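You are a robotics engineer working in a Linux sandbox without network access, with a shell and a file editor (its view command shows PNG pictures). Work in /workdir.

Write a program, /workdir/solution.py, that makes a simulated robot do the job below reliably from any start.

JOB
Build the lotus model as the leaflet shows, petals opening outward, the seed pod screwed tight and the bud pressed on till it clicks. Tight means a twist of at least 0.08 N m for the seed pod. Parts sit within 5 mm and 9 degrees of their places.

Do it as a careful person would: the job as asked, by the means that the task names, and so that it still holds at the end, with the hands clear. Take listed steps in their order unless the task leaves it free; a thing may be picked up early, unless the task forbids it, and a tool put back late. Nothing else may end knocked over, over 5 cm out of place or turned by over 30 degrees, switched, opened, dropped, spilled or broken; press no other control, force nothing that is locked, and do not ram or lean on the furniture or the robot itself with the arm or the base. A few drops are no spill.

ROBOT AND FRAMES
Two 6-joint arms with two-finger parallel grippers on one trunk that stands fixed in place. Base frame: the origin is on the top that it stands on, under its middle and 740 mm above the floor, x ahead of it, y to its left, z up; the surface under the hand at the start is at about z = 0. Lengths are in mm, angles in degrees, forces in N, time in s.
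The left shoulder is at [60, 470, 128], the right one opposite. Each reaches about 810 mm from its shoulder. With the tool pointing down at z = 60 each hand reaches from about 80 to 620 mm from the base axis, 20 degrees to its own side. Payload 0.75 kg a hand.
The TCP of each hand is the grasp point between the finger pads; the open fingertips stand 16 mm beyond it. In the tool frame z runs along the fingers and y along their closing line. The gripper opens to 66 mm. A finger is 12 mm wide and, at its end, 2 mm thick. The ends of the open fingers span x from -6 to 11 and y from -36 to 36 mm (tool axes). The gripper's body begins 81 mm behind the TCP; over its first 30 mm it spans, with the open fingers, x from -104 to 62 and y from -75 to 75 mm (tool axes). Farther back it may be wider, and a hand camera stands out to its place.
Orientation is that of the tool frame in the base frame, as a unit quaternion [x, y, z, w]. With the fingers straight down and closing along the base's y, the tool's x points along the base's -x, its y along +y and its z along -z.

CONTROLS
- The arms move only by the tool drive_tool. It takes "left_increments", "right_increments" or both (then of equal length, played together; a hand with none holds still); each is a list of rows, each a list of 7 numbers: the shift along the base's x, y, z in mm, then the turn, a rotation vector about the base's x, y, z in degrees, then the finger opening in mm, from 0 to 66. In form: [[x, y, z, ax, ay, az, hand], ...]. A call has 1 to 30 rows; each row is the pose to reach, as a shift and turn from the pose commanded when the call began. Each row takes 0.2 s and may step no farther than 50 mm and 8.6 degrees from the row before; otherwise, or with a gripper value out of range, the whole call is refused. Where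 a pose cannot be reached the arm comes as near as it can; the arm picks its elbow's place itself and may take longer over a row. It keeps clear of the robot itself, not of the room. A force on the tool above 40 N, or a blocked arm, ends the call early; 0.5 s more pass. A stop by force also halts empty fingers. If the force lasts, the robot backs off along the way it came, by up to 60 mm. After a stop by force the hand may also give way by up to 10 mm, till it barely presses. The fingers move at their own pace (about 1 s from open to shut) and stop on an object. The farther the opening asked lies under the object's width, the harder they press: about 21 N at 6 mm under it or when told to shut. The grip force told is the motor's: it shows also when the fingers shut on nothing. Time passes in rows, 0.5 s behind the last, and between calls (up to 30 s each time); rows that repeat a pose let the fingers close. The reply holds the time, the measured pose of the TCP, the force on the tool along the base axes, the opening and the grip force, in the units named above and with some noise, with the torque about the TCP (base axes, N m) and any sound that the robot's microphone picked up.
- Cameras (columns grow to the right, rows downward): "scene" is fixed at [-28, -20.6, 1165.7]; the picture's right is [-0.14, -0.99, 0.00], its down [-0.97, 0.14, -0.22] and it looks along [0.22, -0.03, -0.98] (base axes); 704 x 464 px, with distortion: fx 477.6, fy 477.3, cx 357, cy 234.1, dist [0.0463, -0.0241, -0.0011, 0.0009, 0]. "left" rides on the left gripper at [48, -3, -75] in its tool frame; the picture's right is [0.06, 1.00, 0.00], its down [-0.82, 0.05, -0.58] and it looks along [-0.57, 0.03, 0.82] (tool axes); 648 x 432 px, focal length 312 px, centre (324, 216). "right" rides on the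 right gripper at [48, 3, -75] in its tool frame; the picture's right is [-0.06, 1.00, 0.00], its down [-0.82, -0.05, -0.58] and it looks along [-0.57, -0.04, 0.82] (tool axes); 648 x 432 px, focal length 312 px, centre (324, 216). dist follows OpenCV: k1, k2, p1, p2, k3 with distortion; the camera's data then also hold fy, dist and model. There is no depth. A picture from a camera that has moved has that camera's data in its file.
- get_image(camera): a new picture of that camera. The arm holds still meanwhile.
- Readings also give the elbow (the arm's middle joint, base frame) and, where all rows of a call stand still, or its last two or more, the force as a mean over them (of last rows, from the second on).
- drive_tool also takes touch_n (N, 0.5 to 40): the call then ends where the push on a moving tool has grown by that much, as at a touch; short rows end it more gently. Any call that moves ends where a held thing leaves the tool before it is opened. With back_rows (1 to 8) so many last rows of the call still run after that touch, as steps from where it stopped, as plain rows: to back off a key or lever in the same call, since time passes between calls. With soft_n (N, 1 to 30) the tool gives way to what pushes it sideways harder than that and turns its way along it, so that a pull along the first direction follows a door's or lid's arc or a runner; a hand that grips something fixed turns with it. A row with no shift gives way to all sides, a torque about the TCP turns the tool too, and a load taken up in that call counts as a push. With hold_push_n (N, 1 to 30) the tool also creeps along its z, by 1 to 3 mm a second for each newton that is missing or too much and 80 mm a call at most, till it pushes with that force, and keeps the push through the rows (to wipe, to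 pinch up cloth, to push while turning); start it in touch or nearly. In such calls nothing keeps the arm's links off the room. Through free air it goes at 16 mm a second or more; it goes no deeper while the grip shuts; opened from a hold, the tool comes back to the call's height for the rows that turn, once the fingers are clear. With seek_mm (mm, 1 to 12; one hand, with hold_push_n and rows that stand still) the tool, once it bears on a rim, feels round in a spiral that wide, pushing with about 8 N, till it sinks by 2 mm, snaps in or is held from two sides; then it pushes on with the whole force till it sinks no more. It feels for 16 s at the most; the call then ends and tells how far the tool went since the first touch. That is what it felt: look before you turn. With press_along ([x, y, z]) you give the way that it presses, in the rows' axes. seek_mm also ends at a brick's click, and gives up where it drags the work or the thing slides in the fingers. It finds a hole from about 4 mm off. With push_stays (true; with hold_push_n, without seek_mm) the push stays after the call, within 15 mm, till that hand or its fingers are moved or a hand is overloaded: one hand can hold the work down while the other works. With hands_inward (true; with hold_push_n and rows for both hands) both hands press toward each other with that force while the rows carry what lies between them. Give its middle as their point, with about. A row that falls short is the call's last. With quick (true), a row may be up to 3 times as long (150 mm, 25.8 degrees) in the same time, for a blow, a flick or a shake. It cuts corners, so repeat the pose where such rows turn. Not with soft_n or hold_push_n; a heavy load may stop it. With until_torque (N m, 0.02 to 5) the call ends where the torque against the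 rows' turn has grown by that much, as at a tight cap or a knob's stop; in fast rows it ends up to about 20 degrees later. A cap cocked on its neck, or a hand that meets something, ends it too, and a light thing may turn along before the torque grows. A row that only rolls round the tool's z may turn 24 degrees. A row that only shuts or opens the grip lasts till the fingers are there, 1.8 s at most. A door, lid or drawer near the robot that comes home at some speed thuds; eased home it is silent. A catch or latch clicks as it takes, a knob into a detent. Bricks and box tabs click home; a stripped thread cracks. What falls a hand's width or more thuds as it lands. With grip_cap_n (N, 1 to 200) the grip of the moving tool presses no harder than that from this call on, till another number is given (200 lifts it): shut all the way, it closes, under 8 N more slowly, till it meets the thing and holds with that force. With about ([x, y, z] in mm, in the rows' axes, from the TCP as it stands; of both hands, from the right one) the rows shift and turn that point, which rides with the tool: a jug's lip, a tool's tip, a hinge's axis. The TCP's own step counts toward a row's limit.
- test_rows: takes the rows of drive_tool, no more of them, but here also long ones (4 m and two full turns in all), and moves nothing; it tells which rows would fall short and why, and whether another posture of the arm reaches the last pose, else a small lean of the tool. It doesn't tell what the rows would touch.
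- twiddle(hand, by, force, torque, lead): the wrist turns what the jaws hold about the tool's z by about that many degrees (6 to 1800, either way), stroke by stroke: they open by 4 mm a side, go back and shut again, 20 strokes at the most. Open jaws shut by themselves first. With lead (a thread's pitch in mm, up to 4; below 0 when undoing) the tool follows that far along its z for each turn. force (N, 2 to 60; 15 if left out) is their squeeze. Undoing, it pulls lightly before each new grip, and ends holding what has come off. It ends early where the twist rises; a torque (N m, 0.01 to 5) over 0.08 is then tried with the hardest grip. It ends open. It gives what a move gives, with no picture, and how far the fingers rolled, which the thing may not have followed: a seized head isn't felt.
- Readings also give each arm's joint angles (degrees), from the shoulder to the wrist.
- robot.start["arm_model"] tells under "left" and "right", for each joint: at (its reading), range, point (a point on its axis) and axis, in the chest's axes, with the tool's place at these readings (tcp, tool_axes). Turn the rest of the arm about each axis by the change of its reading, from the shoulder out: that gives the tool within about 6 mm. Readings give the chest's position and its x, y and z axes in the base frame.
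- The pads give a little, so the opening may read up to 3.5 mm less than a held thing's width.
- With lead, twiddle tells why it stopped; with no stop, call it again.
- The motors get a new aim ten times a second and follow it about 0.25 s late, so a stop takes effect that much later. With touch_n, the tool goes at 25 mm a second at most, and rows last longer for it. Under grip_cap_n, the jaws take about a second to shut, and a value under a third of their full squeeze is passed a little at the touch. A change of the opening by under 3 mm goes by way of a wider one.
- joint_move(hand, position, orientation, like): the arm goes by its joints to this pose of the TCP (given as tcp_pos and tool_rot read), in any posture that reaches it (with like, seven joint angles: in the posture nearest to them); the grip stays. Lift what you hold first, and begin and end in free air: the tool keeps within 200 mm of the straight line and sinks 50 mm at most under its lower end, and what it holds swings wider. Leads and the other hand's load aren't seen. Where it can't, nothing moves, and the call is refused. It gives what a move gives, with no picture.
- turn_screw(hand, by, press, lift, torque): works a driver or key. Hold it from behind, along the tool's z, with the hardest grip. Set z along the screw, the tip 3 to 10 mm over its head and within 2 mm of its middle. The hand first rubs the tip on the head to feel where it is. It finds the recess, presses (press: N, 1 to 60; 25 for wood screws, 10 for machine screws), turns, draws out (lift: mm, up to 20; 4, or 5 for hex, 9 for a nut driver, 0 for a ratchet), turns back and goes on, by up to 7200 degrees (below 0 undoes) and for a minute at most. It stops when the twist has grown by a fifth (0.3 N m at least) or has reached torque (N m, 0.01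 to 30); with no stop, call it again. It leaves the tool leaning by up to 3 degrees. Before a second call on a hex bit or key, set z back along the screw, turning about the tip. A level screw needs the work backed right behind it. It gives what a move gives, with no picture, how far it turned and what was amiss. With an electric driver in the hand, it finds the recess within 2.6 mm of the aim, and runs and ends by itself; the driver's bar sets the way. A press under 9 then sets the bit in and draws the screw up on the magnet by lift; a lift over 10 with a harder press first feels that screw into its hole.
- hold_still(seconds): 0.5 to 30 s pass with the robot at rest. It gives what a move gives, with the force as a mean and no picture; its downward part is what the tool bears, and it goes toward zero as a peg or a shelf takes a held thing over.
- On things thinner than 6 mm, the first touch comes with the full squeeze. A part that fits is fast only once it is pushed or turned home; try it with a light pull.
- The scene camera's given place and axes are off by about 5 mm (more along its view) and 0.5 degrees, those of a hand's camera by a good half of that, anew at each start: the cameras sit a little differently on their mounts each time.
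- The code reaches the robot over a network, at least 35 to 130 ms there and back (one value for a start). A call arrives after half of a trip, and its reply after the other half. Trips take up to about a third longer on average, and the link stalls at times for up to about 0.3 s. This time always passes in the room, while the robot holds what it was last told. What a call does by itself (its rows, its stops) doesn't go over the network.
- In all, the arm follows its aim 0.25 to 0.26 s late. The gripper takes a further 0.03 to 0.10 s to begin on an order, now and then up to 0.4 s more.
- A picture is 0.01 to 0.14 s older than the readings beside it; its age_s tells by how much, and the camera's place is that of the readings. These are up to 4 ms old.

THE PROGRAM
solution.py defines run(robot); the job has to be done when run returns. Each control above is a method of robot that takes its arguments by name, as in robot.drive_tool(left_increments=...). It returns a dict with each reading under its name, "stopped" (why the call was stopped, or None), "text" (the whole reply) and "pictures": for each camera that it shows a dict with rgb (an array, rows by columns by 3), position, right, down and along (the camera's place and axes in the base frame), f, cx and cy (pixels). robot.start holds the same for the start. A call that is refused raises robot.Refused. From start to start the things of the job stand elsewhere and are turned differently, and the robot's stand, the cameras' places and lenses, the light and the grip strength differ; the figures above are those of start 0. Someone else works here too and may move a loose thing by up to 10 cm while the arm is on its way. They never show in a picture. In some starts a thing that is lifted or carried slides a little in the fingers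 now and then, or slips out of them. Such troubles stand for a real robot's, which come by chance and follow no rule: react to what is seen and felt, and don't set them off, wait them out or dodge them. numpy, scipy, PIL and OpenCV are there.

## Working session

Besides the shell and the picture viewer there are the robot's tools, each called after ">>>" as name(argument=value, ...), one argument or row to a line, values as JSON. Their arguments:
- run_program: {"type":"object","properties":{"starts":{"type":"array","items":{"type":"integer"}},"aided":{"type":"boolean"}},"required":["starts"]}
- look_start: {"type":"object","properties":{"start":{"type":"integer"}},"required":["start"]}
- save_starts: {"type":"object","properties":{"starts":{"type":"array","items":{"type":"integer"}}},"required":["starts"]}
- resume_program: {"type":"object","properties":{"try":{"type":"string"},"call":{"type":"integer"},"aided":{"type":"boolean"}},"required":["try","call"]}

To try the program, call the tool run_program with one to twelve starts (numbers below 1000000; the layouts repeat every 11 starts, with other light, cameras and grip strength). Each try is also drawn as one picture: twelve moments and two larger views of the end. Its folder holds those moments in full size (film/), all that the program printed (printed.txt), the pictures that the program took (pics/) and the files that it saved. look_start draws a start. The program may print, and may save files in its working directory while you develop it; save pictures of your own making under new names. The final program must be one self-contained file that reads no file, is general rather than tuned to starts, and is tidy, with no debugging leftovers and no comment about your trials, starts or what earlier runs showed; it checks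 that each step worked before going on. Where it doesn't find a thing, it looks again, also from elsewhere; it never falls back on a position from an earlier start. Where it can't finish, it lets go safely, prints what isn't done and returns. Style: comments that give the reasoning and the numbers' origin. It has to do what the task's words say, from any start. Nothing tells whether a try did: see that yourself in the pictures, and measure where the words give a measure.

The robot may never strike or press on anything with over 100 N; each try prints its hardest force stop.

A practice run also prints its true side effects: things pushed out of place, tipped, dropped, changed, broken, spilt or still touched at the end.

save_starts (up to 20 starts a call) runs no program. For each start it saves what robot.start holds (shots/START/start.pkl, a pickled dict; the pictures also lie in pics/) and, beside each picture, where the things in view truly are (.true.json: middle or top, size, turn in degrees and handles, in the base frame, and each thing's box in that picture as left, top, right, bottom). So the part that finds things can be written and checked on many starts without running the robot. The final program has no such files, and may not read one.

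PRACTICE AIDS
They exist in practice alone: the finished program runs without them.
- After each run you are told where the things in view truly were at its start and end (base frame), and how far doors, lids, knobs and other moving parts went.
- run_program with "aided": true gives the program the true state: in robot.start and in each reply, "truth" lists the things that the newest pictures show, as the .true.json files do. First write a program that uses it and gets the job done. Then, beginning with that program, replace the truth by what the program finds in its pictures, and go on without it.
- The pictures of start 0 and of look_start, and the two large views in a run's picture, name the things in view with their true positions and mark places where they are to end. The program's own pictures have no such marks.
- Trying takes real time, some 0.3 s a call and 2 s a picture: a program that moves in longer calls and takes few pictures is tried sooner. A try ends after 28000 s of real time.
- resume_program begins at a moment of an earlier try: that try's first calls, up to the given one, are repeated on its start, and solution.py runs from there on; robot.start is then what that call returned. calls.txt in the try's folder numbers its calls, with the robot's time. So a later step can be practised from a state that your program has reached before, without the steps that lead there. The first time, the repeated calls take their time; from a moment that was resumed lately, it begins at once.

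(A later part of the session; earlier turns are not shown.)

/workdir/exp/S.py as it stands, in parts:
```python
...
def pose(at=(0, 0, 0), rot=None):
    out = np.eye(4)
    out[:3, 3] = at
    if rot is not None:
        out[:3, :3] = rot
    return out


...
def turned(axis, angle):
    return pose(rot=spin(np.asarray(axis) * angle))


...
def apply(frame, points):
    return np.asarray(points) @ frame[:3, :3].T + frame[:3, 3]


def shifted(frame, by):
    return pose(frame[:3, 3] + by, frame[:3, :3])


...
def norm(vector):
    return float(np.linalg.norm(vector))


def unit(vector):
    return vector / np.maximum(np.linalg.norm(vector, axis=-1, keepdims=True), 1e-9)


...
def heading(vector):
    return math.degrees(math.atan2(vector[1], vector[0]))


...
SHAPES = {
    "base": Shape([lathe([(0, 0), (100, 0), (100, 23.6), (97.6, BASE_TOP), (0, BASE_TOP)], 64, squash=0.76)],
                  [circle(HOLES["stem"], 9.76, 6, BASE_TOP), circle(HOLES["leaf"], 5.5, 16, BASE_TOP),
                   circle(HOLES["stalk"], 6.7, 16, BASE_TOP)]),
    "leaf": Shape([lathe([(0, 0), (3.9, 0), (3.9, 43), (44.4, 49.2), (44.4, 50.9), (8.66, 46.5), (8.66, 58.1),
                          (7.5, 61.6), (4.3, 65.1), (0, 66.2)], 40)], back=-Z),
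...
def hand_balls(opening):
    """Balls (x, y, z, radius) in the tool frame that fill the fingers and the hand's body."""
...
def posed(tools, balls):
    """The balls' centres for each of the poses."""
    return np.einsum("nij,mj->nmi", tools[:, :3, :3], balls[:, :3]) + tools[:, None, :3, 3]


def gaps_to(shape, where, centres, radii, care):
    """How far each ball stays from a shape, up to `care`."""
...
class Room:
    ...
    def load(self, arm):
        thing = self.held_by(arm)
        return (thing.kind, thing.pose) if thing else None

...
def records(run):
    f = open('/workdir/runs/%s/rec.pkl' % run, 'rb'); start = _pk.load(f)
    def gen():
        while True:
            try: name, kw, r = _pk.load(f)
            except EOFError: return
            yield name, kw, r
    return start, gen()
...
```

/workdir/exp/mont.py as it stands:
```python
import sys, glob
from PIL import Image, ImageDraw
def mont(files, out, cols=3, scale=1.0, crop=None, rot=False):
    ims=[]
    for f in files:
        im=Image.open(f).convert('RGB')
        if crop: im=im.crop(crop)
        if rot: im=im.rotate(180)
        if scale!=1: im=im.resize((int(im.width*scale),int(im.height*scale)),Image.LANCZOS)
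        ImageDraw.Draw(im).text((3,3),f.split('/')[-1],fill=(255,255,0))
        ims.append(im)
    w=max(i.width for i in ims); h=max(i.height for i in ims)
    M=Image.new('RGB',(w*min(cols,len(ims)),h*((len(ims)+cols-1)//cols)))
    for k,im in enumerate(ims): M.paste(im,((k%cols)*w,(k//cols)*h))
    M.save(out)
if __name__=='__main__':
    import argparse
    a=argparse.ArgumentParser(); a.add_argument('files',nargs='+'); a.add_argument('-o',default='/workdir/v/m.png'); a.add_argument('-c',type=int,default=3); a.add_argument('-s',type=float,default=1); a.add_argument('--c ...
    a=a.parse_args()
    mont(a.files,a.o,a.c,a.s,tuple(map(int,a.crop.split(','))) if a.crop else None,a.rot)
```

```bash
cd /workdir && export OMP_NUM_THREADS=1 OPENBLAS_NUM_THREADS=1 && cat > exp/k8.py <<'EOF'
import sys; sys.path.insert(0,'/workdir/exp')
from S import *
import pickle
from scipy.optimize import least_squares
rows=pickle.load(open('/tmp/keep.pkl','rb'))
def data(want):
    T=[];OK=[]
    for name,pole,op,t,t0,sb,k in rows:
        if pole!=want or k==1: continue
        sh=np.array([60,470 if name=='left' else -470,0.])*(not pole)
        t=shifted(t,-sh)
        if sb>0: T.append((shifted(t,unit(t[:3,3]*[1,1,0])*(sb-3))))
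        else: OK.append((t))
    return np.array(T),np.array(OK)
T,OK=data(False)
# hand: spheres on the tool axis + pair; body: stack of spheres/capsules
def dist(p,T):
    b=p[6:].reshape(-1,4); b=np.vstack([b,b*[1,-1,1,1]]); c=posed(T,b); r=np.hypot(c[...,0]-p[5],c[...,1])
    d1=np.sqrt(np.maximum(r-p[1],0)**2+np.maximum(c[...,2]-p[0],0)**2)+np.minimum(np.maximum(r-p[1],c[...,2]-p[0]),0)
    d2=np.sqrt(np.maximum(r-p[3],0)**2+np.maximum(c[...,2]-p[2],0)**2)+np.minimum(np.maximum(r-p[3],c[...,2]-p[2]),0)
    return (np.minimum(d1,d2)-b[:,3]).min(1)
rng=np.random.default_rng(0)
for K in (1,2,3,4):
    best=None
    for it in range(25):
        p=np.r_[40,100,130,60,0,0,np.c_[rng.normal(0,25,K),rng.normal(0,30,K),rng.uniform(-130,0,K),np.full(K,40)].ravel()]
        f=lambda p:np.r_[dist(p,T),np.minimum(dist(p,OK),0)]
        r=least_squares(f,p,loss='soft_l1',f_scale=2,max_nfev=80)
        if best is None or r.cost<best.cost: best=r
    e=dist(best.x,T); print(K,best.cost,np.percentile(e,[1,10,50,90,99]),best.x[:6]); print(best.x[6:].reshape(-1,4).round())
P,PO=data(True)
print('pole')
for t in P: print('hd %.0f r %.0f z %.0f'%(heading(t[:3,3]),norm(t[:2,3]),t[2,3]),(turned(Z,-heading(t[:3,3]))@t)[0,:3].round(2), 'own model', gaps_to(SHAPES['pole'],np.eye(4),apply(t,hand_balls(45)[:,:3]),hand_balls(45)[:,3],100).min().round())
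EOF
python3 exp/k8.py; grep -h "robot's body" runs/014_*/log.txt | cut -c1-200
```

```text
1 6505.841591583647 [-13.1   -6.27   0.4   11.54  58.75] [125.78 280.68 205.84 215.99 525.43  19.77]
[[ -1.   7. -22. -88.]]
2 5591.433679204708 [-12.51  -6.59   0.77  11.54  23.2 ] [ 141.4   180.24  215.52  131.48 -274.94    7.73]
[[  -6.   11. -119.   -9.]
 [  -1.  -29.  -11.  -57.]]
3 5328.258748149168 [-11.85  -6.93   0.82  10.59  23.02] [163.43 202.56 238.13 150.78  -0.92   7.9 ]
[[  -4.  -13. -118.  -35.]
 [  -2.   29.  -11.  -80.]
 [   9.  -40.  -57.  -74.]]
4 5013.403642824487 [-12.33  -6.36   0.6    7.52  13.16] [179.83 204.43 238.81 150.01   6.9    7.87]
[[  -2.  -52.  -90.  -71.]
 [  -3.  -22.  -57.  -64.]
 [   4.  -22.   -0.  -87.]
 [   3.    0. -120.  -48.]]
pole
hd 37 r 88 z 30 [-0.7   0.71  0.05] own model 1.0
hd 67 r 118 z 18 [-0.25  0.91  0.34] own model -4.0
hd 51 r 78 z 18 [ 0.82  0.54 -0.19] own model -3.0
hd 44 r 118 z 18 [0.71 0.63 0.31] own model -13.0
hd 24 r 79 z 18 [-0.09  0.85 -0.52] own model -0.0
hd 21 r 135 z 18 [-0.24  0.91  0.33] own model -7.0
hd 16 r 109 z 18 [-0.95  0.05  0.3 ] own model -2.0
hd 64 r 82 z 30 [-0.15  0.84 -0.52] own model 1.0
hd 72 r 75 z 60 [ 0.01  0.97 -0.23] own model -11.0
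hd 70 r 89 z 30 [-0.16  0.98 -0.07] own model -17.0
hd 65 r 89 z 60 [-0.    1.    0.05] own model -12.0
hd 74 r 98 z 160 [-0.59  0.71  0.39] own model -18.0
hd 46 r 81 z 30 [ 0.22  0.84 -0.5 ] own model 0.0
hd 11 r 132 z 18 [0.71 0.64 0.28] own model -22.0
hd 11 r 90 z 60 [0.73 0.64 0.24] own model -24.0
hd 57 r 101 z 60 [ 0.68 -0.6   0.42] own model -17.0
hd 29 r 79 z 18 [ 0.3   0.77 -0.57] own model -0.0
hd 11 r 81 z 18 [-0.31  0.82 -0.48] own model 0.0
hd 18 r 111 z 18 [-0.96 -0.15  0.23] own model -3.0
hd 12 r 95 z 60 [-0.58  0.77  0.26] own model -25.0
hd 38 r 111 z 18 [-0.98 -0.02  0.21] own model -3.0
hd 48 r 76 z 18 [-0.49 -0.68 -0.54] own model -1.0
hd 80 r 274 z 60 [-0.78 -0.35 -0.52] own model 100.0
hd 49 r 93 z 60 [-0.96  0.01  0.26] own model -15.0
hd 76 r 309 z 18 [-0.8  -0.27 -0.54] own model 100.0
hd -32 r 84 z 60 [ 0.69 -0.73  0.04] own model -16.0
hd -71 r 319 z 18 [-0.73  0.26 -0.63] own model 100.0
hd -67 r 125 z 18 [-0.05 -0.97  0.23] own model -7.0
hd -16 r 106 z 60 [-0.14 -0.95  0.26] own model -18.0
hd -74 r 75 z 100 [0.41 0.91 0.11] own model -19.0
hd -50 r 109 z 18 [-0.01 -1.    0.09] own model 4.0
hd -31 r 91 z 30 [-0.02  0.85 -0.52] own model 10.0
hd -19 r 85 z 18 [-0.43 -0.75 -0.51] own model 0.0
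 475   872    reply drive_tool None {'left hand out of reach, approached as far as the arm can': "row 9 (row 9: the arm would meet the robot's body; short by 7.0 mm and 3.0 degrees)"}
 605  1089    reply drive_tool None {'left hand out of reach, approached as far as the arm can': "row 4 (row 4: the arm would meet the robot's body; short by 4.0 mm and 0.0 degrees)"}
 612  1101    reply drive_tool None {'left hand out of reach, approached as far as the arm can': "row 6 (row 6: the arm would meet the robot's body; short by 3.0 mm and 8.0 degrees)"}
 618  1110    reply drive_tool None {'left hand out of reach, approached as far as the arm can': "row 4 (row 4: the arm would meet the robot's body; short by 0.0 mm and 10.0 degrees)"}
 626  1122    reply drive_tool None {'left hand out of reach, approached as far as the arm can': "row 6 (row 6: the arm would meet the robot's body; short by 3.0 mm and 1.0 degrees)"}
 631  1128    reply drive_tool stopped in row 3 (left hand): the arm was blocked (hand on the robot's body); the commanded pose is now the measured one {'stopped in row 3 (left hand)': "the arm was bl
 631  1128 TROUBLE a move was cut short (stopped in row 3 (left hand): the arm was blocked (hand on the robot's body); the commanded pose is now the measured one) where=drive:417 < travel:1430 < appro
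 636  1133    reply drive_tool None {'left hand out of reach, approached as far as the arm can': "row 2 (row 2: the arm would meet the robot's body; short by 4.0 mm and 7.0 degrees)"}
 641  1138    reply drive_tool None {'left hand out of reach, approached as far as the arm can': "row 1 (row 1: the arm would meet the robot's body; short by 4.0 mm and 2.0 degrees)"}
 646  1145    reply drive_tool stopped in row 3 (left hand): the arm was blocked (hand on the robot's body); the commanded pose is now the measured one {'left hand out of reach, approached as far as t
 646  1145 TROUBLE a move was cut short (stopped in row 3 (left hand): the arm was blocked (hand on the robot's body); the commanded pose is now the measured one) where=drive:417 < travel:1430 < appro
 655  1160    reply drive_tool None {'left hand out of reach, approached as far as the arm can': "row 4 (row 4: the arm would meet the robot's body; short by 5.0 mm and 0.0 degrees)"}
 662  1172    reply drive_tool None {'left hand out of reach, approached as far as the arm can': "row 7 (row 7: the arm would meet the robot's body; short by 3.0 mm and 7.0 degrees)"}
 510   947    reply drive_tool None {'left hand out of reach, approached as far as the arm can': "row 2 (row 2: the arm would meet the robot's body; short by 4.0 mm and 0.0 degrees)"}
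 515   952    reply drive_tool None {'left hand out of reach, approached as far as the arm can': "row 2 (row 2: the arm would meet the robot's body; short by 2.0 mm and 4.0 degrees)"}
 534   986    reply drive_tool None {'left hand out of reach, approached as far as the arm can': "row 4 (row 4: the arm would meet the robot's body; short by 5.0 mm and 0.0 degrees)"}
 540   994    reply drive_tool None {'left hand out of reach, approached as far as the arm can': "row 4 (row 4: the arm would meet the robot's body; short by 5.0 mm and 3.0 degrees)"}
 545  1000    reply drive_tool None {'left hand out of reach, approached as far as the arm can': "row 2 (row 2: the arm would meet the robot's body; short by 3.0 mm and 5.0 degrees)"}
 550  1006    reply drive_tool None {'left hand out of reach, approached as far as the arm can': "row 2 (row 2: the arm would meet the robot's body; short by 4.0 mm and 7.0 degrees)"}
 555  1011    reply drive_tool None {'left hand out of reach, approached as far as the arm can': "row 2 (row 2: the arm would meet the robot's body; short by 10.0 mm and 5.0 degrees)"}
 560  1017    reply drive_tool None {'left hand out of reach, approached as far as the arm can': "row 2 (row 2: the arm would meet the robot's body; short by 5.0 mm and 5.0 degrees)"}
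 581  1039    reply drive_tool None {'left hand out of reach, approached as far as the arm can': "row 4 (row 4: the arm would meet the robot's body; short by 3.0 mm and 1.0 degrees)"}
1338  2282    reply drive_tool None {'right hand out of reach, approached as far as the arm can': "row 5 (row 5: the arm would meet the robot's body; short by 6.0 mm and 0.0 degrees)"}
```

```bash
cd /workdir && export OMP_NUM_THREADS=1 OPENBLAS_NUM_THREADS=1 && grep -l "hand on the robot" runs/014_*/log.txt; cat exp/calls.py; grep -n "robot's body" runs/014_*/log.txt | cut -d: -f1 | uniq -c; R=$(grep -l "hand on the robot" runs/014_*/log.txt | head -1); awk '$1>=596 && $1<=665' $R | cut -c1-260
```

```text
runs/014_start23/log.txt
"""calls.py run first last [hand] : raw readings of recorded calls"""
import sys; sys.path.insert(0,'/workdir/exp')
from S import *
start,g=records(sys.argv[1]); a,b=int(sys.argv[2]),int(sys.argv[3])
for n,(name,kw,r) in enumerate(g,1):
    if n>b: break
    if n<a or name=='get_image': continue
    hs=[h for h in HANDS if h+'_increments' in kw or kw.get('hand')==h] or HANDS
    for h in hs:
        rows=kw.get(h+'_increments',[[0]*7]); o={k:v for k,v in kw.items() if 'increments' not in k}
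        print(n,'%.0f'%r['time'],h[0],len(rows),np.round(rows[-1],1).tolist(),o or '','| p',r[h+'_tcp_pos'],'F',r[h+'_contact_force'],'op',r[h+'_opening'],*(['j',r[h+'_joint angles']] if len(sys.argv)>4 else []),r['stopped'] or '',r.get('heard',''),{k:v for k,v in r.items() if 'out of reach' in k} or '')
     13 runs/014_start23/log.txt
      8 runs/014_start29/log.txt
      2 runs/014_start38/log.txt
 600  1077   watch 0.52 0.70 0.71 foot=[-0.76  0.67 -0.55] held=[ 0.5 -1.2 -1.5  1.8 -1.   0.1] base=[-0.1 -0.5 -0.5 -0.4] shift=[-0.2  0.4  0.4]
 600  1077   sits large 0.52 149 [-0.76  0.67 -0.55] [-1.08  1.77  0.11]
 600  1077 plan left [195. 388.   2.] tab -1 -15 1 5 cost=11.69 brushed=0
 603  1086   sight large [np.float64(0.64)] moved=[ 0.1  0.1 -0.8 -3.   0.7  0.3]
 605  1089    reply drive_tool None {'left hand out of reach, approached as far as the arm can': "row 4 (row 4: the arm would meet the robot's body; short by 4.0 mm and 0.0 degrees)"}
 605  1089 TROUBLE a move was cut short (out of reach) where=drive:417 < follow:310 < slide:320 < approach:1804 < pick:1824
 610  1095 plan left [195. 388.   2.] across 0.55 1 -15 1 8 cost=15.79 brushed=0
 612  1101    reply drive_tool None {'left hand out of reach, approached as far as the arm can': "row 6 (row 6: the arm would meet the robot's body; short by 3.0 mm and 8.0 degrees)"}
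 612  1101 TROUBLE a move was cut short (out of reach) where=drive:417 < travel:1430 < approach:1796 < pick:1824 < mount:2225
 616  1105 plan left [195. 388.   2.] across 0.55 -1 -30 1 8 cost=13.5 brushed=0
 618  1110    reply drive_tool None {'left hand out of reach, approached as far as the arm can': "row 4 (row 4: the arm would meet the robot's body; short by 0.0 mm and 10.0 degrees)"}
 618  1110 TROUBLE a move was cut short (out of reach) where=drive:417 < travel:1430 < approach:1796 < pick:1824 < mount:2225
 622  1113 plan left [195. 388.   2.] tab 1 -30 1 2 cost=14.34 brushed=0
 625  1120   sight large [np.float64(0.67)] moved=[ 0.2  0.1  0.8  2.5 -1.9 -0.2]
 626  1122    reply drive_tool None {'left hand out of reach, approached as far as the arm can': "row 6 (row 6: the arm would meet the robot's body; short by 3.0 mm and 1.0 degrees)"}
 626  1122 TROUBLE a move was cut short (out of reach) where=drive:417 < follow:310 < slide:320 < approach:1802 < pick:1824
 630  1126 plan left [196. 388.   2.] across 0.55 1 30 1 8 cost=19.18 brushed=0
 631  1128    reply drive_tool stopped in row 3 (left hand): the arm was blocked (hand on the robot's body); the commanded pose is now the measured one {'stopped in row 3 (left hand)': "the arm was blocked (hand on the robot's body); the commanded pose is now 
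 631  1128 TROUBLE a move was cut short (stopped in row 3 (left hand): the arm was blocked (hand on the robot's body); the commanded pose is now the measured one) where=drive:417 < travel:1430 < approach:1796 < pick:1824 < mount:2225
 635  1132 plan left [196. 388.   2.] tab -1 -60 1 5 cost=15.86 brushed=0
 636  1133    reply drive_tool None {'left hand out of reach, approached as far as the arm can': "row 2 (row 2: the arm would meet the robot's body; short by 4.0 mm and 7.0 degrees)"}
 636  1133 TROUBLE a move was cut short (out of reach) where=drive:417 < travel:1430 < approach:1796 < pick:1824 < mount:2225
 640  1137 plan left [196. 388.   2.] tab 1 -60 1 5 cost=17.93 brushed=0
 641  1138    reply drive_tool None {'left hand out of reach, approached as far as the arm can': "row 1 (row 1: the arm would meet the robot's body; short by 4.0 mm and 2.0 degrees)"}
 641  1138 TROUBLE a move was cut short (out of reach) where=drive:417 < travel:1430 < approach:1796 < pick:1824 < mount:2225
 645  1142 plan left [196. 388.   2.] across 0.55 -1 30 1 8 cost=24.11 brushed=0
 646  1145    reply drive_tool stopped in row 3 (left hand): the arm was blocked (hand on the robot's body); the commanded pose is now the measured one {'left hand out of reach, approached as far as the arm can': "row 3 (row 3: the arm would meet the robot's b
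 646  1145 TROUBLE a move was cut short (stopped in row 3 (left hand): the arm was blocked (hand on the robot's body); the commanded pose is now the measured one) where=drive:417 < travel:1430 < approach:1796 < pick:1824 < mount:2225
 650  1148 plan left [196. 388.   2.] tab -1 -15 1 5 cost=21.84 brushed=0
 653  1156   sight large [np.float64(0.74)] moved=[-0.2 -0.4 -0.5 -2.9  2.1  0.1]
 655  1160    reply drive_tool None {'left hand out of reach, approached as far as the arm can': "row 4 (row 4: the arm would meet the robot's body; short by 5.0 mm and 0.0 degrees)"}
 655  1160 TROUBLE a move was cut short (out of reach) where=drive:417 < follow:310 < slide:320 < approach:1804 < pick:1824
 660  1166 plan left [195. 388.   2.] across 0.55 1 -30 1 8 cost=21.17 brushed=0
 662  1172    reply drive_tool None {'left hand out of reach, approached as far as the arm can': "row 7 (row 7: the arm would meet the robot's body; short by 3.0 mm and 7.0 degrees)"}
 662  1172 TROUBLE a move was cut short (out of reach) where=drive:417 < travel:1430 < approach:1796 < pick:1824 < mount:2225
 663  1175 END cpu=94.98 mb=252
```

```bash
cd /workdir && export OMP_NUM_THREADS=1 OPENBLAS_NUM_THREADS=1 && cat > exp/k9.py <<'EOF'
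import sys; sys.path.insert(0,'/workdir/exp')
from S import *
K=np.array([[-2,-52,-90,-71],[-3,-22,-57,-64],[4,-22,0,-87],[3,0,-120,-48.]]); p=np.r_[179.83,204.43,238.81,150.01,6.9,7.87,K.ravel()]
def dist(p,T):
    b=p[6:].reshape(-1,4); b=np.vstack([b,b*[1,-1,1,1]]); c=posed(T,b); r=np.hypot(c[...,0]-p[5],c[...,1])
    d1=np.sqrt(np.maximum(r-p[1],0)**2+np.maximum(c[...,2]-p[0],0)**2)+np.minimum(np.maximum(r-p[1],c[...,2]-p[0]),0)
    d2=np.sqrt(np.maximum(r-p[3],0)**2+np.maximum(c[...,2]-p[2],0)**2)+np.minimum(np.maximum(r-p[3],c[...,2]-p[2]),0)
    return (np.minimum(d1,d2)-b[:,3]).min(1)
for run in ('014_start23','014_start29','014_start38'):
  start,g=records(run)
  for n,(name,kw,r) in enumerate(g,1):
    if "robot's body" in str([v for k,v in r.items() if k!='pictures']):
        h='left' if 'left_increments' in kw else 'right'; sh=np.array([60,470 if h=='left' else -470,0.])
        T=pose(r[h+'_tcp_pos'],Rotation.from_quat(r[h+'_tool_rot']).as_matrix()); t=shifted(T,-sh); rr=turned(Z,-heading(t[:3,3]))@t
        hb=hand_balls(round(r[h+'_opening'])); gp=gaps_to(SHAPES['foot'],pose(-4*X),apply(t,hb[:,:3]),hb[:,3],100)
        print(run,n,'BLOCKED' if r['stopped'] else '','r %.0f z %.0f'%(rr[0,3],rr[2,3]),rr[0,:3].round(2),'model %.0f'%dist(p,t[None])[0],'own %.0f'%gp.min(),hb[gp.argmin()].round(),np.round(r[h+'_joint angles']),r[h+'_contact_force'])
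EOF
python3 exp/k9.py; python3 exp/mont.py runs/014_start23/dv/0625_sight_large_l.jpg start0/pics/000_scene.png -o v/a.jpg -c 2 -s 0.7
```

```text
014_start23 475  r 160 z 66 [ 0.13 -0.98 -0.13] model 8 own 35 [ 8. 32. 15.  1.] [ 60. -21.   0. 146. -14.  68. 122.] [5.0, -6.1, -1.7]
014_start23 605  r 163 z 27 [-0.19 -0.97 -0.13] model 1 own 37 [10. 16. -3.  5.] [-18.  -1.   0. 146.  29.  67.  24.] [1.5, 1.4, 4.4]
014_start23 612  r 155 z 67 [-0.69  0.72 -0.07] model 11 own 42 [  8. -32.  15.   1.] [  5. -23.   0. 148.  18.  68. -78.] [5.6, 1.4, 1.3]
014_start23 618  r 154 z 63 [-0.66 -0.75 -0.05] model 0 own 26 [ 8. 32. 15.  1.] [ -2. -19.   0. 149.  24.  69.   6.] [-0.9, -1.5, 0.7]
014_start23 626  r 158 z 52 [ 0.2   0.98 -0.07] model -7 own 40 [-17. -60. -98.  22.] [  -5.  -19.    0.  149.   20.   64. -136.] [6.2, 1.1, -0.8]
014_start23 631 BLOCKED r 160 z 53 [ 0.25  0.97 -0.08] model -4 own 26 [ -1. -32.  15.   1.] [  -5.  -19.    0.  149.   18.   64. -136.] [6.8, 3.5, 4.7]
014_start23 636  r 159 z 52 [ 0.22  0.97 -0.08] model -5 own 30 [ -1. -26.  15.   1.] [  -5.  -19.    0.  149.   19.   63. -136.] [1.6, 0.3, 0.8]
014_start23 641  r 159 z 52 [ 0.23  0.97 -0.08] model -5 own 30 [ -1. -26.  15.   1.] [  -5.  -19.    0.  149.   19.   63. -135.] [0.8, 1.1, 0.5]
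014_start23 646 BLOCKED r 160 z 51 [ 0.28  0.96 -0.09] model -4 own 25 [ -1. -32.  15.   1.] [  -5.  -20.    0.  149.   18.   63. -137.] [3.1, 4.2, 3.8]
014_start23 655  r 164 z 26 [-0.2  -0.97 -0.14] model 2 own 38 [10. 16. -3.  5.] [-18.  -1.   0. 146.  29.  67.  24.] [1.9, 1.4, 3.8]
014_start23 662  r 162 z 68 [-0.53  0.84 -0.04] model 8 own 46 [  8. -32.  15.   1.] [  -8.  -16.    0.  147.   27.   72. -105.] [8.4, 1.0, 2.9]
014_start29 510  r 166 z 59 [-0.01  1.   -0.02] model 0 own 34 [  8. -32.  15.   1.] [  23.  -25.    0.  150.   10.   59. -105.] [0.4, 0.6, 4.6]
014_start29 515  r 165 z 57 [-0.08  1.   -0.03] model -1 own 31 [  8. -32.  15.   1.] [  24.  -25.    0.  150.   10.   59. -102.] [-2.7, 1.9, 0.8]
014_start29 534  r 172 z 30 [-0.09  0.99 -0.08] model 6 own 23 [ -6. -39. -11.   6.] [ 72.  -2.   0. 146. -31.  66. -30.] [-1.3, -2.6, 3.8]
014_start29 540  r 160 z 59 [-0.05  0.96 -0.29] model 13 own 37 [ -1. -26.  15.   1.] [ 60.  -9.   0. 142. -18.  74. -53.] [3.8, -6.8, -0.9]
014_start29 545  r 156 z 59 [-0.09  0.95 -0.3 ] model 10 own 33 [ -1. -32.  15.   1.] [ 59. -10.   0. 142. -17.  74. -52.] [2.7, -6.1, -2.0]
014_start29 550  r 157 z 59 [-0.09  0.95 -0.29] model 10 own 34 [ -1. -26.  15.   1.] [ 59. -10.   0. 142. -17.  74. -52.] [-1.5, 0.2, -2.0]
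014_start29 555  r 157 z 59 [-0.08  0.96 -0.28] model 9 own 34 [ -1. -26.  15.   1.] [ 58. -10.   0. 142. -16.  73. -53.] [2.1, -6.5, -0.8]
014_start29 560  r 156 z 60 [-0.08  0.96 -0.28] model 9 own 33 [ -1. -33.  15.   1.] [ 56. -12.   0. 142. -15.  73. -55.] [2.6, -7.7, -4.4]
014_start38 581  r 146 z 62 [-0.84 -0.52 -0.18] model 6 own 36 [ 8. 12. 15.  1.] [-22. -24.   0. 148.  -4.  67.  39.] [5.9, 1.3, -0.2]
014_start38 1338  r 472 z 301 [-0.17  0.94  0.31] model 332 own 100 [ -1. -34.  15.   1.] [113.  16.   0.  72. -55.  90.  90.] [3.1, 0.5, -5.7]
```

```bash
cd /workdir && export OMP_NUM_THREADS=1 OPENBLAS_NUM_THREADS=1 && cat > exp/k10.py <<'EOF'
import sys; sys.path.insert(0,'/workdir/exp')
from S import *
import pickle
from scipy.optimize import least_squares
start,g=records('015_start38')
for name,kw,r in g:
    if 'left_opening' in r: last=r
print(last['left_opening'],last['right_opening'])
rows=pickle.load(open('/tmp/keep.pkl','rb'))
C=[];R=[];OKf=[];TT=[]
for name,pole,op,t,t0,sb,k in rows:
    if pole or k==1: continue
    sh=np.array([60,470 if name=='left' else -470,0.]); t=shifted(t,-sh)
    if sb>0: t=shifted(t,unit(t[:3,3]*[1,1,0])*(sb-3))
    b=hand_balls(round(last[name+'_opening'])); C.append(apply(t,b[:,:3])); R.append(b[:,3]); OKf.append(sb<0); TT.append(t)
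C=np.array(C);R=np.array(R);OKf=np.array(OKf);TT=np.array(TT)
def box(d): return np.linalg.norm(np.maximum(d,0),axis=-1)+np.minimum(d.max(-1),0)
def dist(p,mode,C=C,R=R):
    r=np.hypot(C[...,0]-p[0],C[...,1]); ds=[]
    if mode=='cyl':
        for k in range(1,len(p),2): ds.append(box(np.stack([r-p[k],C[...,2]-p[k+1]],-1)))
    else:
        ds.append(box(np.stack([abs(C[...,0]-p[0])-p[1],abs(C[...,1])-p[2],C[...,2]-p[3]],-1)))
        for k in range(4,len(p),2): ds.append(box(np.stack([r-p[k],C[...,2]-p[k+1]],-1)))
    return np.min(ds,0)-R
for mode,p in (('cyl',[0,110,70,60,140]),('cyl',[0,120,30,100,80,60,160]),('box',[0,100,100,30,90,80,60,150]),('box',[0,100,100,70,60,150])):
    f=lambda p:(lambda d:np.where(OKf,np.minimum(d,0),d))(dist(p,mode).min(1))
    r=least_squares(f,p,loss='soft_l1',f_scale=2); d=dist(r.x,mode); e=d.min(1)[~OKf]; print(mode,r.cost,r.x,np.percentile(e,[1,10,50,90,99]))
    w=d.argmin(1)[~OKf]; b=hand_balls(44)
    for zz in np.unique(b[:,2]):
        m=b[w,2]==zz
        if m.any(): print('    ball z',zz,m.sum(),e[m].mean().round(1),e[m].std().round(1))
EOF
python3 exp/k10.py
```

```text
44.4 66.3
cyl 5198.0047489325725 [  4.5  108.61  78.72  49.23 144.88] [-14.43  -6.95   0.62   5.87  13.74]
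    ball z -104.0 2 -1.1 2.2
    ball z -98.0 30 -0.3 6.8
    ball z -80.0 20 -3.2 3.8
    ball z -66.0 49 0.0 4.8
    ball z -50.0 28 0.8 4.2
    ball z -34.0 38 -0.5 4.4
    ball z -21.0 23 2.8 6.7
    ball z -11.0 23 2.6 6.5
    ball z -3.0 11 1.0 4.7
    ball z 3.0 6 0.3 11.6
    ball z 8.0 5 2.5 2.6
    ball z 12.0 4 0.8 1.9
    ball z 15.0 142 -0.2 5.9
cyl 5184.8179959288045 [  5.11 119.24  -1.89 108.11  78.86  48.64 145.01] [-14.33  -6.83   0.53   5.91  14.2 ]
    ball z -104.0 2 -1.1 2.1
    ball z -98.0 32 0.2 7.1
    ball z -80.0 20 -3.2 3.8
    ball z -66.0 47 -0.2 4.3
    ball z -50.0 28 0.9 4.1
    ball z -34.0 37 -0.5 4.3
    ball z -21.0 24 3.3 7.4
    ball z -11.0 22 2.3 5.5
    ball z -3.0 10 0.5 4.7
    ball z 3.0 6 0.4 11.5
    ball z 8.0 4 3.0 2.7
    ball z 12.0 4 0.7 1.9
    ball z 15.0 145 -0.1 5.9
box 5259.319733867796 [  5.87  88.84  73.    32.55 105.29  85.77  52.13 139.54] [-12.8   -6.06   0.41   6.62  13.18]
    ball z -104.0 6 0.7 3.8
    ball z -102.0 1 1.9 0.0
    ball z -98.0 34 -1.8 6.0
    ball z -80.0 20 -2.9 4.4
    ball z -66.0 51 -0.3 4.4
    ball z -50.0 18 0.3 4.2
    ball z -34.0 37 0.6 4.4
    ball z -21.0 31 2.4 6.4
    ball z -11.0 13 -0.2 7.8
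    ball z -3.0 15 2.5 6.1
    ball z 3.0 11 2.8 3.6
    ball z 8.0 10 5.4 7.0
    ball z 12.0 7 2.3 4.2
    ball z 15.0 127 0.5 5.3
box 6706.085185929029 [  7.58  96.78  92.61  77.17  49.2  142.24] [-19.38 -13.     0.68  11.65  19.1 ]
    ball z -104.0 2 -4.2 9.4
    ball z -102.0 2 0.6 7.1
    ball z -98.0 29 0.0 6.6
    ball z -80.0 14 -3.1 5.6
    ball z -66.0 52 -1.1 8.4
    ball z -50.0 27 -0.9 10.3
    ball z -34.0 39 -1.5 8.4
    ball z -21.0 28 -0.3 11.9
    ball z -11.0 15 2.6 9.1
    ball z -3.0 17 0.4 9.1
    ball z 3.0 13 0.8 10.2
    ball z 8.0 4 -10.5 9.5
    ball z 12.0 7 -1.5 11.3
    ball z 15.0 132 1.3 8.2
```

```bash
cd /workdir && export OMP_NUM_THREADS=1 OPENBLAS_NUM_THREADS=1 && cat >> exp/k10.py <<'EOF'
p=np.array([4.5,108.61,78.72,49.23,144.88]); d=dist(p,'cyl'); e=d.min(1); w=d.argmin(1); c=C[np.arange(len(C)),w]
hs=np.degrees(np.arctan2(c[:,1],c[:,0])); low=(c[:,2]<75)&~OKf
for h in range(-120,120,10):
    m=low&(hs>=h)&(hs<h+10)
    if m.any(): print(h,m.sum(),np.sort(e[m]).round().astype(int).tolist())
for z in range(0,200,10):
    m=~OKf&(c[:,2]>=z)&(c[:,2]<z+10)
    if m.any(): print('z',z,m.sum(),e[m].mean().round(1),e[m].std().round(1), np.hypot(c[m,0],c[m,1]).mean().round())
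EOF
python3 exp/k10.py | tail -45
```

```text
    ball z -3.0 17 0.4 9.1
    ball z 3.0 13 0.8 10.2
    ball z 8.0 4 -10.5 9.5
    ball z 12.0 7 -1.5 11.3
    ball z 15.0 132 1.3 8.2
-120 2 [3, 6]
-110 7 [0, 1, 3, 3, 4, 5, 6]
-100 4 [-1, 2, 2, 3]
-90 3 [-8, -7, -7]
-80 15 [-15, -13, -11, -11, -10, -10, -10, -9, -9, -8, -8, -8, -6, -6, 2]
-70 10 [-10, -7, -7, -6, -6, -6, -4, -3, -2, 0]
-60 10 [-20, -8, -3, -3, -2, -1, 0, 0, 1, 1]
-50 10 [-4, 0, 0, 1, 2, 3, 3, 4, 4, 5]
-40 2 [-4, 3]
-30 14 [-11, -7, -3, -1, -1, 0, 1, 2, 2, 2, 3, 4, 4, 4]
-20 14 [-11, -9, -4, -4, -3, -2, -2, -2, -1, -1, 0, 1, 3, 8]
-10 13 [-8, -8, -7, -6, -5, -5, -5, -5, -4, -4, -2, 3, 3]
0 4 [-7, -6, -4, -1]
10 11 [-20, -7, -5, -2, -1, -1, 1, 2, 3, 3, 4]
20 13 [-5, -4, -1, 2, 3, 3, 4, 4, 4, 4, 5, 5, 5]
30 7 [1, 1, 3, 3, 5, 5, 6]
40 7 [-11, -9, -2, 1, 3, 5, 5]
50 4 [-2, -2, 0, 1]
60 3 [-5, -5, -2]
70 2 [-8, -8]
80 4 [-3, -3, -1, 0]
90 1 [1]
100 1 [-12]
110 2 [5, 6]
z 0 10 -7.5 6.6 105.0
z 10 21 -4.8 5.3 108.0
z 20 21 -1.8 4.2 111.0
z 30 15 1.1 4.6 114.0
z 40 6 -0.8 4.7 113.0
z 50 21 1.2 3.6 118.0
z 60 24 0.6 4.5 118.0
z 70 99 -1.2 4.6 117.0
z 80 110 1.3 5.1 120.0
z 90 18 2.4 4.6 122.0
z 100 6 5.6 4.0 124.0
z 110 1 13.3 0.0 127.0
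z 130 1 -4.0 0.0 59.0
z 140 11 0.9 3.7 65.0
z 150 10 5.1 9.7 61.0
z 160 6 9.7 10.0 58.0
```

```bash
cd /workdir && export OMP_NUM_THREADS=1 OPENBLAS_NUM_THREADS=1 && grep -H "above the\|N, above\|force" runs/014_*/log.txt | cut -c1-220 | head; awk '$1>=1775 && $1<=1795' runs/014_start36/log.txt | cut -c1-200; python3 exp/calls.py 014_start36 1780 1790 | cut -c1-220
```

```text
runs/014_start29/log.txt: 524   968    reply drive_tool stopped in row 6 (left hand): the force on the tool passed its limit at 46 N (the readings are from after the stop); the commanded pose is now the measured one {'st
runs/014_start29/log.txt: 524   968 TROUBLE a move was cut short (stopped in row 6 (left hand): the force on the tool passed its limit at 46 N (the readings are from after the stop); the commanded pose is now the measure
runs/014_start36/log.txt:1789  2935    reply drive_tool stopped in row 2 (left hand): the force on the tool passed its limit at 41 N (the readings are from after the stop); the commanded pose is now the measured one {'st
runs/014_start36/log.txt:1789  2935 TROUBLE a move was cut short (stopped in row 2 (left hand): the force on the tool passed its limit at 41 N (the readings are from after the stop); the commanded pose is now the measure
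runs/014_start38/log.txt: 573  1027    reply drive_tool stopped in row 2 (left hand): the force on the tool passed its limit at 43 N (the readings are from after the stop); the commanded pose is now the measured one {'st
runs/014_start38/log.txt: 573  1027 TROUBLE a move was cut short (stopped in row 2 (left hand): the force on the tool passed its limit at 43 N (the readings are from after the stop); the commanded pose is now the measure
1781  2922 found; missing []
1781  2922 plan left [ 38. 215.   9.] round 0 60 0 cost=4.95 brushed=0
1783  2927   sight stalk [np.float64(0.78)] moved=[-0.2  0.3  0.8 -1.2 -0.3 -0.1]
1789  2935    reply drive_tool stopped in row 2 (left hand): the force on the tool passed its limit at 41 N (the readings are from after the stop); the commanded pose is now the measured one {'stopped
1789  2935 TROUBLE a move was cut short (stopped in row 2 (left hand): the force on the tool passed its limit at 41 N (the readings are from after the stop); the commanded pose is now the measured one
1791  2943 END cpu=204.29 mb=258
1780 2922 l 10 [60.1, -71.9, 4.4, -1.0, -1.0, -45.1, 66.0]  | p [253.4, 282.0, 167.3] F [-5.8, 3.2, -2.4] op 66.0   
1782 2927 l 16 [-293.4, -43.6, -116.3, 1.8, -61.4, -22.4, 50.0]  | p [-38.5, 237.7, 55.1] F [-0.9, -0.8, 3.4] op 50.0   
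1784 2928 l 6 [12.9, -2.4, -18.4, -1.4, -0.4, 0.1, 23.0]  | p [-26.2, 235.6, 36.4] F [-1.3, -0.2, 2.8] op 22.9   
1785 2930 l 6 [14.2, -3.9, -21.4, -0.1, -0.0, -0.0, 23.0]  | p [-15.0, 231.9, 20.4] F [-11.7, 5.4, 28.6] op 24.6   
1786 2931 l 2 [-0.1, -0.0, 0.1, 0.7, -0.0, 0.4, 23.0]  | p [-15.0, 232.0, 20.3] F [-7.0, 9.2, 25.5] op 24.2   
1787 2932 l 2 [0.6, -0.2, -1.3, 0.1, 0.1, 0.2, 23.0]  | p [-15.1, 232.0, 20.3] F [-7.5, 9.9, 30.5] op 24.2   
1788 2934 l 2 [0.7, -0.2, -1.3, -0.0, -0.2, 0.1, 23.0]  | p [-15.0, 231.9, 20.3] F [-8.7, 10.0, 32.4] op 24.4   
1789 2935 l 2 [0.7, -0.1, -1.3, 0.2, 0.2, 0.2, 23.0]  | p [-15.3, 230.7, 20.7] F [-0.6, -1.9, 3.7] op 27.4 stopped in row 2 (left hand): the force on the tool passed its limit at 41 N (the readings are from after the sto
1790 2939 l 16 [81.2, 0.6, 80.7, -37.8, 23.6, 73.1, 23.0]  | p [63.2, 234.7, 96.3] F [-0.4, -1.0, -5.7] op 22.6   
```

```bash
cd /workdir && awk '$1>=1330 && $1<=1415' runs/014_start36/log.txt | cut -c1-200
```

```text
1345  2281 found; missing []
1345  2281 plan left [178. 280.  15.] round 0 60 0 cost=0.95 brushed=0
1347  2285   sight bud [np.float64(0.86)] moved=[-0.1 -0.  -0.4 -0.9  0.   0.1]
1349  2289   at grasp 0.82 [-0.15  1.16  0.45  0.09 -0.09  0.36]
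1351  2291   gripped round 0 60 0 opening=31.4 width=33.2
1353  2293   sight bud [np.float64(0.8)] moved=[-0.1 -0.2 -0.2 -2.2 -0.   0.7]
1353  2293 next left fit=0.69 relay=inf grasp=None at=None
1355  2300 lookout [ 67.73   7.94  79.86 -14.36  71.24  40.08] drag=[0. 0. 0.]
1359  2305   watch 0.64 0.45 foot=[-1.87  2.37 32.54] held=[ 0.8 -1.9 -0.   1.6  0.8 -0.1] base=[ 0.9  0.9 -0.4  1.4] shift=[-0.1  0.2  0. ]
1359  2305   sight bud [np.float64(0.67), np.float64(0.64), np.float64(0.64), np.float64(0.64), np.float64(0.63), np.float64(0.64), np.float64(0.27), np.float64(0.42)] moved=[ 1.   0.3 -1.3  1.5  1.4 
1359  2305   watch 0.61 0.59 0.33 foot=[-3.35  3.37 33.14] held=[-0.  -0.   0.   0.3 -0.2  0.2] base=[-0.1  0.6 -0.4 -0.1] shift=[-0.3 -0.8  0.5]
1362  2309   sight bud [np.float64(0.64), np.float64(0.61), np.float64(0.62)] moved=[-0.4 -0.1  0.3 -0.   1.3  0.1]
1362  2309   watch 0.65 0.60 0.42 foot=[ 2.81 -1.79 20.64] held=[-0.3  0.   0.2  0.2  0.1  0.3] base=[-0.2 -0.3  0.2  0.1] shift=[ 0.3 -0.   0.2]
1363  2311   peck 0 [0. 0.] felt=[ 3.87  0.5  20.49]
1366  2313   sight bud [np.float64(0.66), np.float64(0.62), np.float64(0.63)] moved=[ 0.5 -0.1 -0.6  2.8  1.6  1.3]
1366  2313   watch 0.66 0.54 0.46 foot=[ 0.14  0.17 20.56] held=[ 0.   0.  -0.  -0.1 -0.  -0. ] base=[ 0.2 -0.1  0.2  0.1] shift=[ 0.1 -0.4 -0.2]
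1367  2316   peck 1 [0. 0.] felt=[ 4.56  0.   20.26]
1369  2321   peck 2 [0. 0.] felt=[ 3.69  0.9  20.23]
1372  2323   sight bud [np.float64(0.67), np.float64(0.63), np.float64(0.64)] moved=[-0.3 -0.4  0.2  1.7  1.8  0.7]
1372  2323   watch 0.66 0.58 0.42 foot=[ 0.15  0.1  20.4 ] held=[-0.  -0.   0.   0.6  0.1  0.3] base=[-0.3 -0.3  0.1  0. ] shift=[ 0.2 -0.1  0.1]
1373  2326   peck 3 [0.  1.1] felt=[ 5.35  0.46 20.32]
1375  2330   peck 4 [-0.65 -0.89] felt=[ 2.36 -0.28 20.  ]
1378  2332   sight bud [np.float64(0.68), np.float64(0.65), np.float64(0.65)] moved=[-0.2  0.1  0.  -0.3  1.5  0. ]
1378  2332   watch 0.67 0.64 0.43 foot=[ 0.89 -0.08 20.92] held=[ 0.   0.  -0.1 -0.2  0.1 -0.1] base=[-0.3 -0.2 -0.2  0. ] shift=[ 0.5  0.3 -0.3]
1379  2335   peck 5 [1.05 0.34] felt=[ 3.79  0.96 20.71]
1381  2339   peck 6 [-1.05  0.34] felt=[ 1.81  1.96 20.49]
1384  2341   sight bud [np.float64(0.68), np.float64(0.65), np.float64(0.65)] moved=[-0.4 -0.   0.1  0.4  2.  -0. ]
1384  2341   watch 0.68 0.57 0.40 foot=[-1.55  1.69 20.83] held=[-0.   0.   0.  -0.1 -0.  -0. ] base=[ 0.  -0.1  0.  -0.1] shift=[ 0.5  0.3 -0.2]
1385  2344   peck 7 [ 0.65 -0.89] felt=[ 3.74 -0.19 20.44]
1387  2348   peck 8 [0. 0.] felt=[ 1.58  1.57 19.89]
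1390  2350   sight bud [np.float64(0.66), np.float64(0.63), np.float64(0.63)] moved=[-1.  -0.   0.   0.1  1.3 -0.4]
1390  2350   watch 0.66 0.54 0.39 foot=[ 0.45 -0.02 21.3 ] held=[-0.  0.  0. -0.  0. -0.] base=[ 0.   0.1 -0.1 -0.1] shift=[ 0.6  0.5 -0.2]
1391  2352   peck 9 [0. 2.] felt=[ 1.3   2.81 21.23]
1393  2356   peck 10 [-0.88 -1.8 ] felt=[ 1.37 -1.71 20.47]
1396  2358   sight bud [np.float64(0.66), np.float64(0.63), np.float64(0.63)] moved=[-0.1  0.1 -0.5 -1.   2.1  0.2]
1396  2358   watch 0.66 0.54 0.42 foot=[ 2.75 -1.84 20.64] held=[-0.   0.   0.  -0.1 -0.  -0. ] base=[-0.   0.2  0.  -0. ] shift=[ 0.7  0.3 -0.1]
1397  2361   peck 11 [1.58 1.23] felt=[ 2.89  2.24 20.32]
1399  2365   peck 12 [-1.96 -0.42] felt=[-0.81  1.15 19.99]
1402  2367   sight bud [np.float64(0.64), np.float64(0.61), np.float64(0.61)] moved=[-0.7 -0.  -0.2 -0.4  1.6 -0.9]
1402  2367   watch 0.64 0.58 0.46 foot=[ 0.84  0.06 20.51] held=[-0.  -0.   0.  -0.1 -0.1 -0. ] base=[0.1 0.  0.2 0. ] shift=[ 0.6  0.2 -0.1]
1403  2370   peck 13 [ 1.94 -0.48] felt=[ 2.96  1.29 20.26]
1405  2374   peck 14 [-1.53  1.29] felt=[-1.16  2.77 19.88]
1408  2375   sight bud [np.float64(0.67), np.float64(0.64), np.float64(0.64)] moved=[-1.1  0.2 -0.6 -2.   1.1  0.1]
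1408  2375   watch 0.67 0.51 0.44 foot=[ 1.54 -0.74 20.01] held=[-0.   0.   0.  -0.6 -0.  -0.2] base=[0.  0.2 0.3 0. ] shift=[ 0.5 -0.2  0. ]
1409  2378   peck 15 [ 0.81 -1.83] felt=[ 1.22  1.53 18.96]
1410  2381 TROUBLE the bud would not go in where=enter:2012 < run:2084 < mount:2234 < build:2273
1414  2384 next left fit=0.71 relay=inf grasp=None at=None
```

```bash
cd /workdir && export OMP_NUM_THREADS=1 OPENBLAS_NUM_THREADS=1 && python3 exp/calls.py 014_start36 1354 1370 | cut -c1-200; ls runs/014_start36/dv | awk -F_ '$1>=1353 && $1<=1372'; python3 exp/mont.py runs/014_start36/dv/1366_watch_bud_l.jpg runs/014_start36/dv/1366_watch_bud_r.jpg -o v/a.jpg -c 2 -s 0.75
```

```text
1354 2297 l 14 [-10.8, -165.1, 281.4, -64.4, 56.5, 6.6, 0.0]  | p [167.1, 116.4, 324.2] F [-0.3, -1.7, -3.8] op 31.4   
1355 2300 l 14 [168.7, -141.1, -121.2, -5.3, 15.2, 4.6, 0.0]  | p [331.4, -20.9, 210.7] F [-6.7, 6.1, -1.4] op 31.4   
1356 2304 r 13 [-17.2, 407.1, -57.6, 7.0, -22.1, 29.2, 66.0]  | p [281.6, -53.4, 248.0] F [-3.7, -10.3, -5.1] op 66.1   
1357 2305 l 3 [-3.1, 1.5, 8.2, -0.4, -0.7, -0.1, 0.0]  | p [332.2, -21.2, 210.8] F [5.0, -3.3, 0.8] op 31.4   
1357 2305 r 3 [-1.1, -6.0, 5.6, 0.2, -0.0, 0.0, 66.0]  | p [281.5, -52.9, 247.8] F [2.9, 8.9, 5.0] op 66.1   
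1360 2309 l 11 [-7.9, -1.6, -10.7, -0.9, -1.3, 2.6, 0.0]  | p [326.2, -23.3, 199.0] F [8.8, -7.2, 2.6] op 31.4   
1363 2311 l 8 [8.0, 1.0, -32.9, -0.1, 3.3, 1.1, 0.0]  | p [329.1, -23.7, 198.8] F [3.5, -2.6, 15.0] op 31.2   
1364 2313 l 7 [1.5, 0.1, 14.5, -0.0, -0.5, -0.3, 0.0]  | p [329.8, -22.2, 199.0] F [-5.7, 4.8, 4.1] op 31.2   
1367 2316 l 10 [-4.2, -2.2, -16.1, -0.9, 1.1, 3.1, 0.0]  | p [327.9, -25.2, 198.7] F [1.8, -0.4, 13.8] op 31.2   
1368 2318 l 7 [4.0, 1.4, 14.5, -0.1, -0.5, 0.0, 0.0]  | p [328.9, -23.4, 199.0] F [-3.6, 2.9, 5.9] op 31.2   
1369 2321 l 8 [-1.0, 0.4, -15.9, 0.2, 0.5, 0.3, 0.0]  | p [329.3, -24.8, 198.7] F [4.0, -3.9, 16.4] op 31.2   
1370 2323 l 7 [2.2, -0.5, 14.2, -0.0, -0.5, -0.3, 0.0]  | p [330.0, -23.6, 198.6] F [-3.8, 2.2, 7.8] op 31.2   
1353_sight_bud_l.jpg
1359_sight_bud_l.jpg
1359_sight_bud_r.jpg
1359_watch_bud_l.jpg
1359_watch_bud_r.jpg
1362_sight_bud_l.jpg
1362_sight_bud_r.jpg
1362_watch_bud_l.jpg
1362_watch_bud_r.jpg
1366_sight_bud_l.jpg
1366_sight_bud_r.jpg
1366_watch_bud_l.jpg
1366_watch_bud_r.jpg
1372_sight_bud_l.jpg
1372_sight_bud_r.jpg
1372_watch_bud_l.jpg
1372_watch_bud_r.jpg
```

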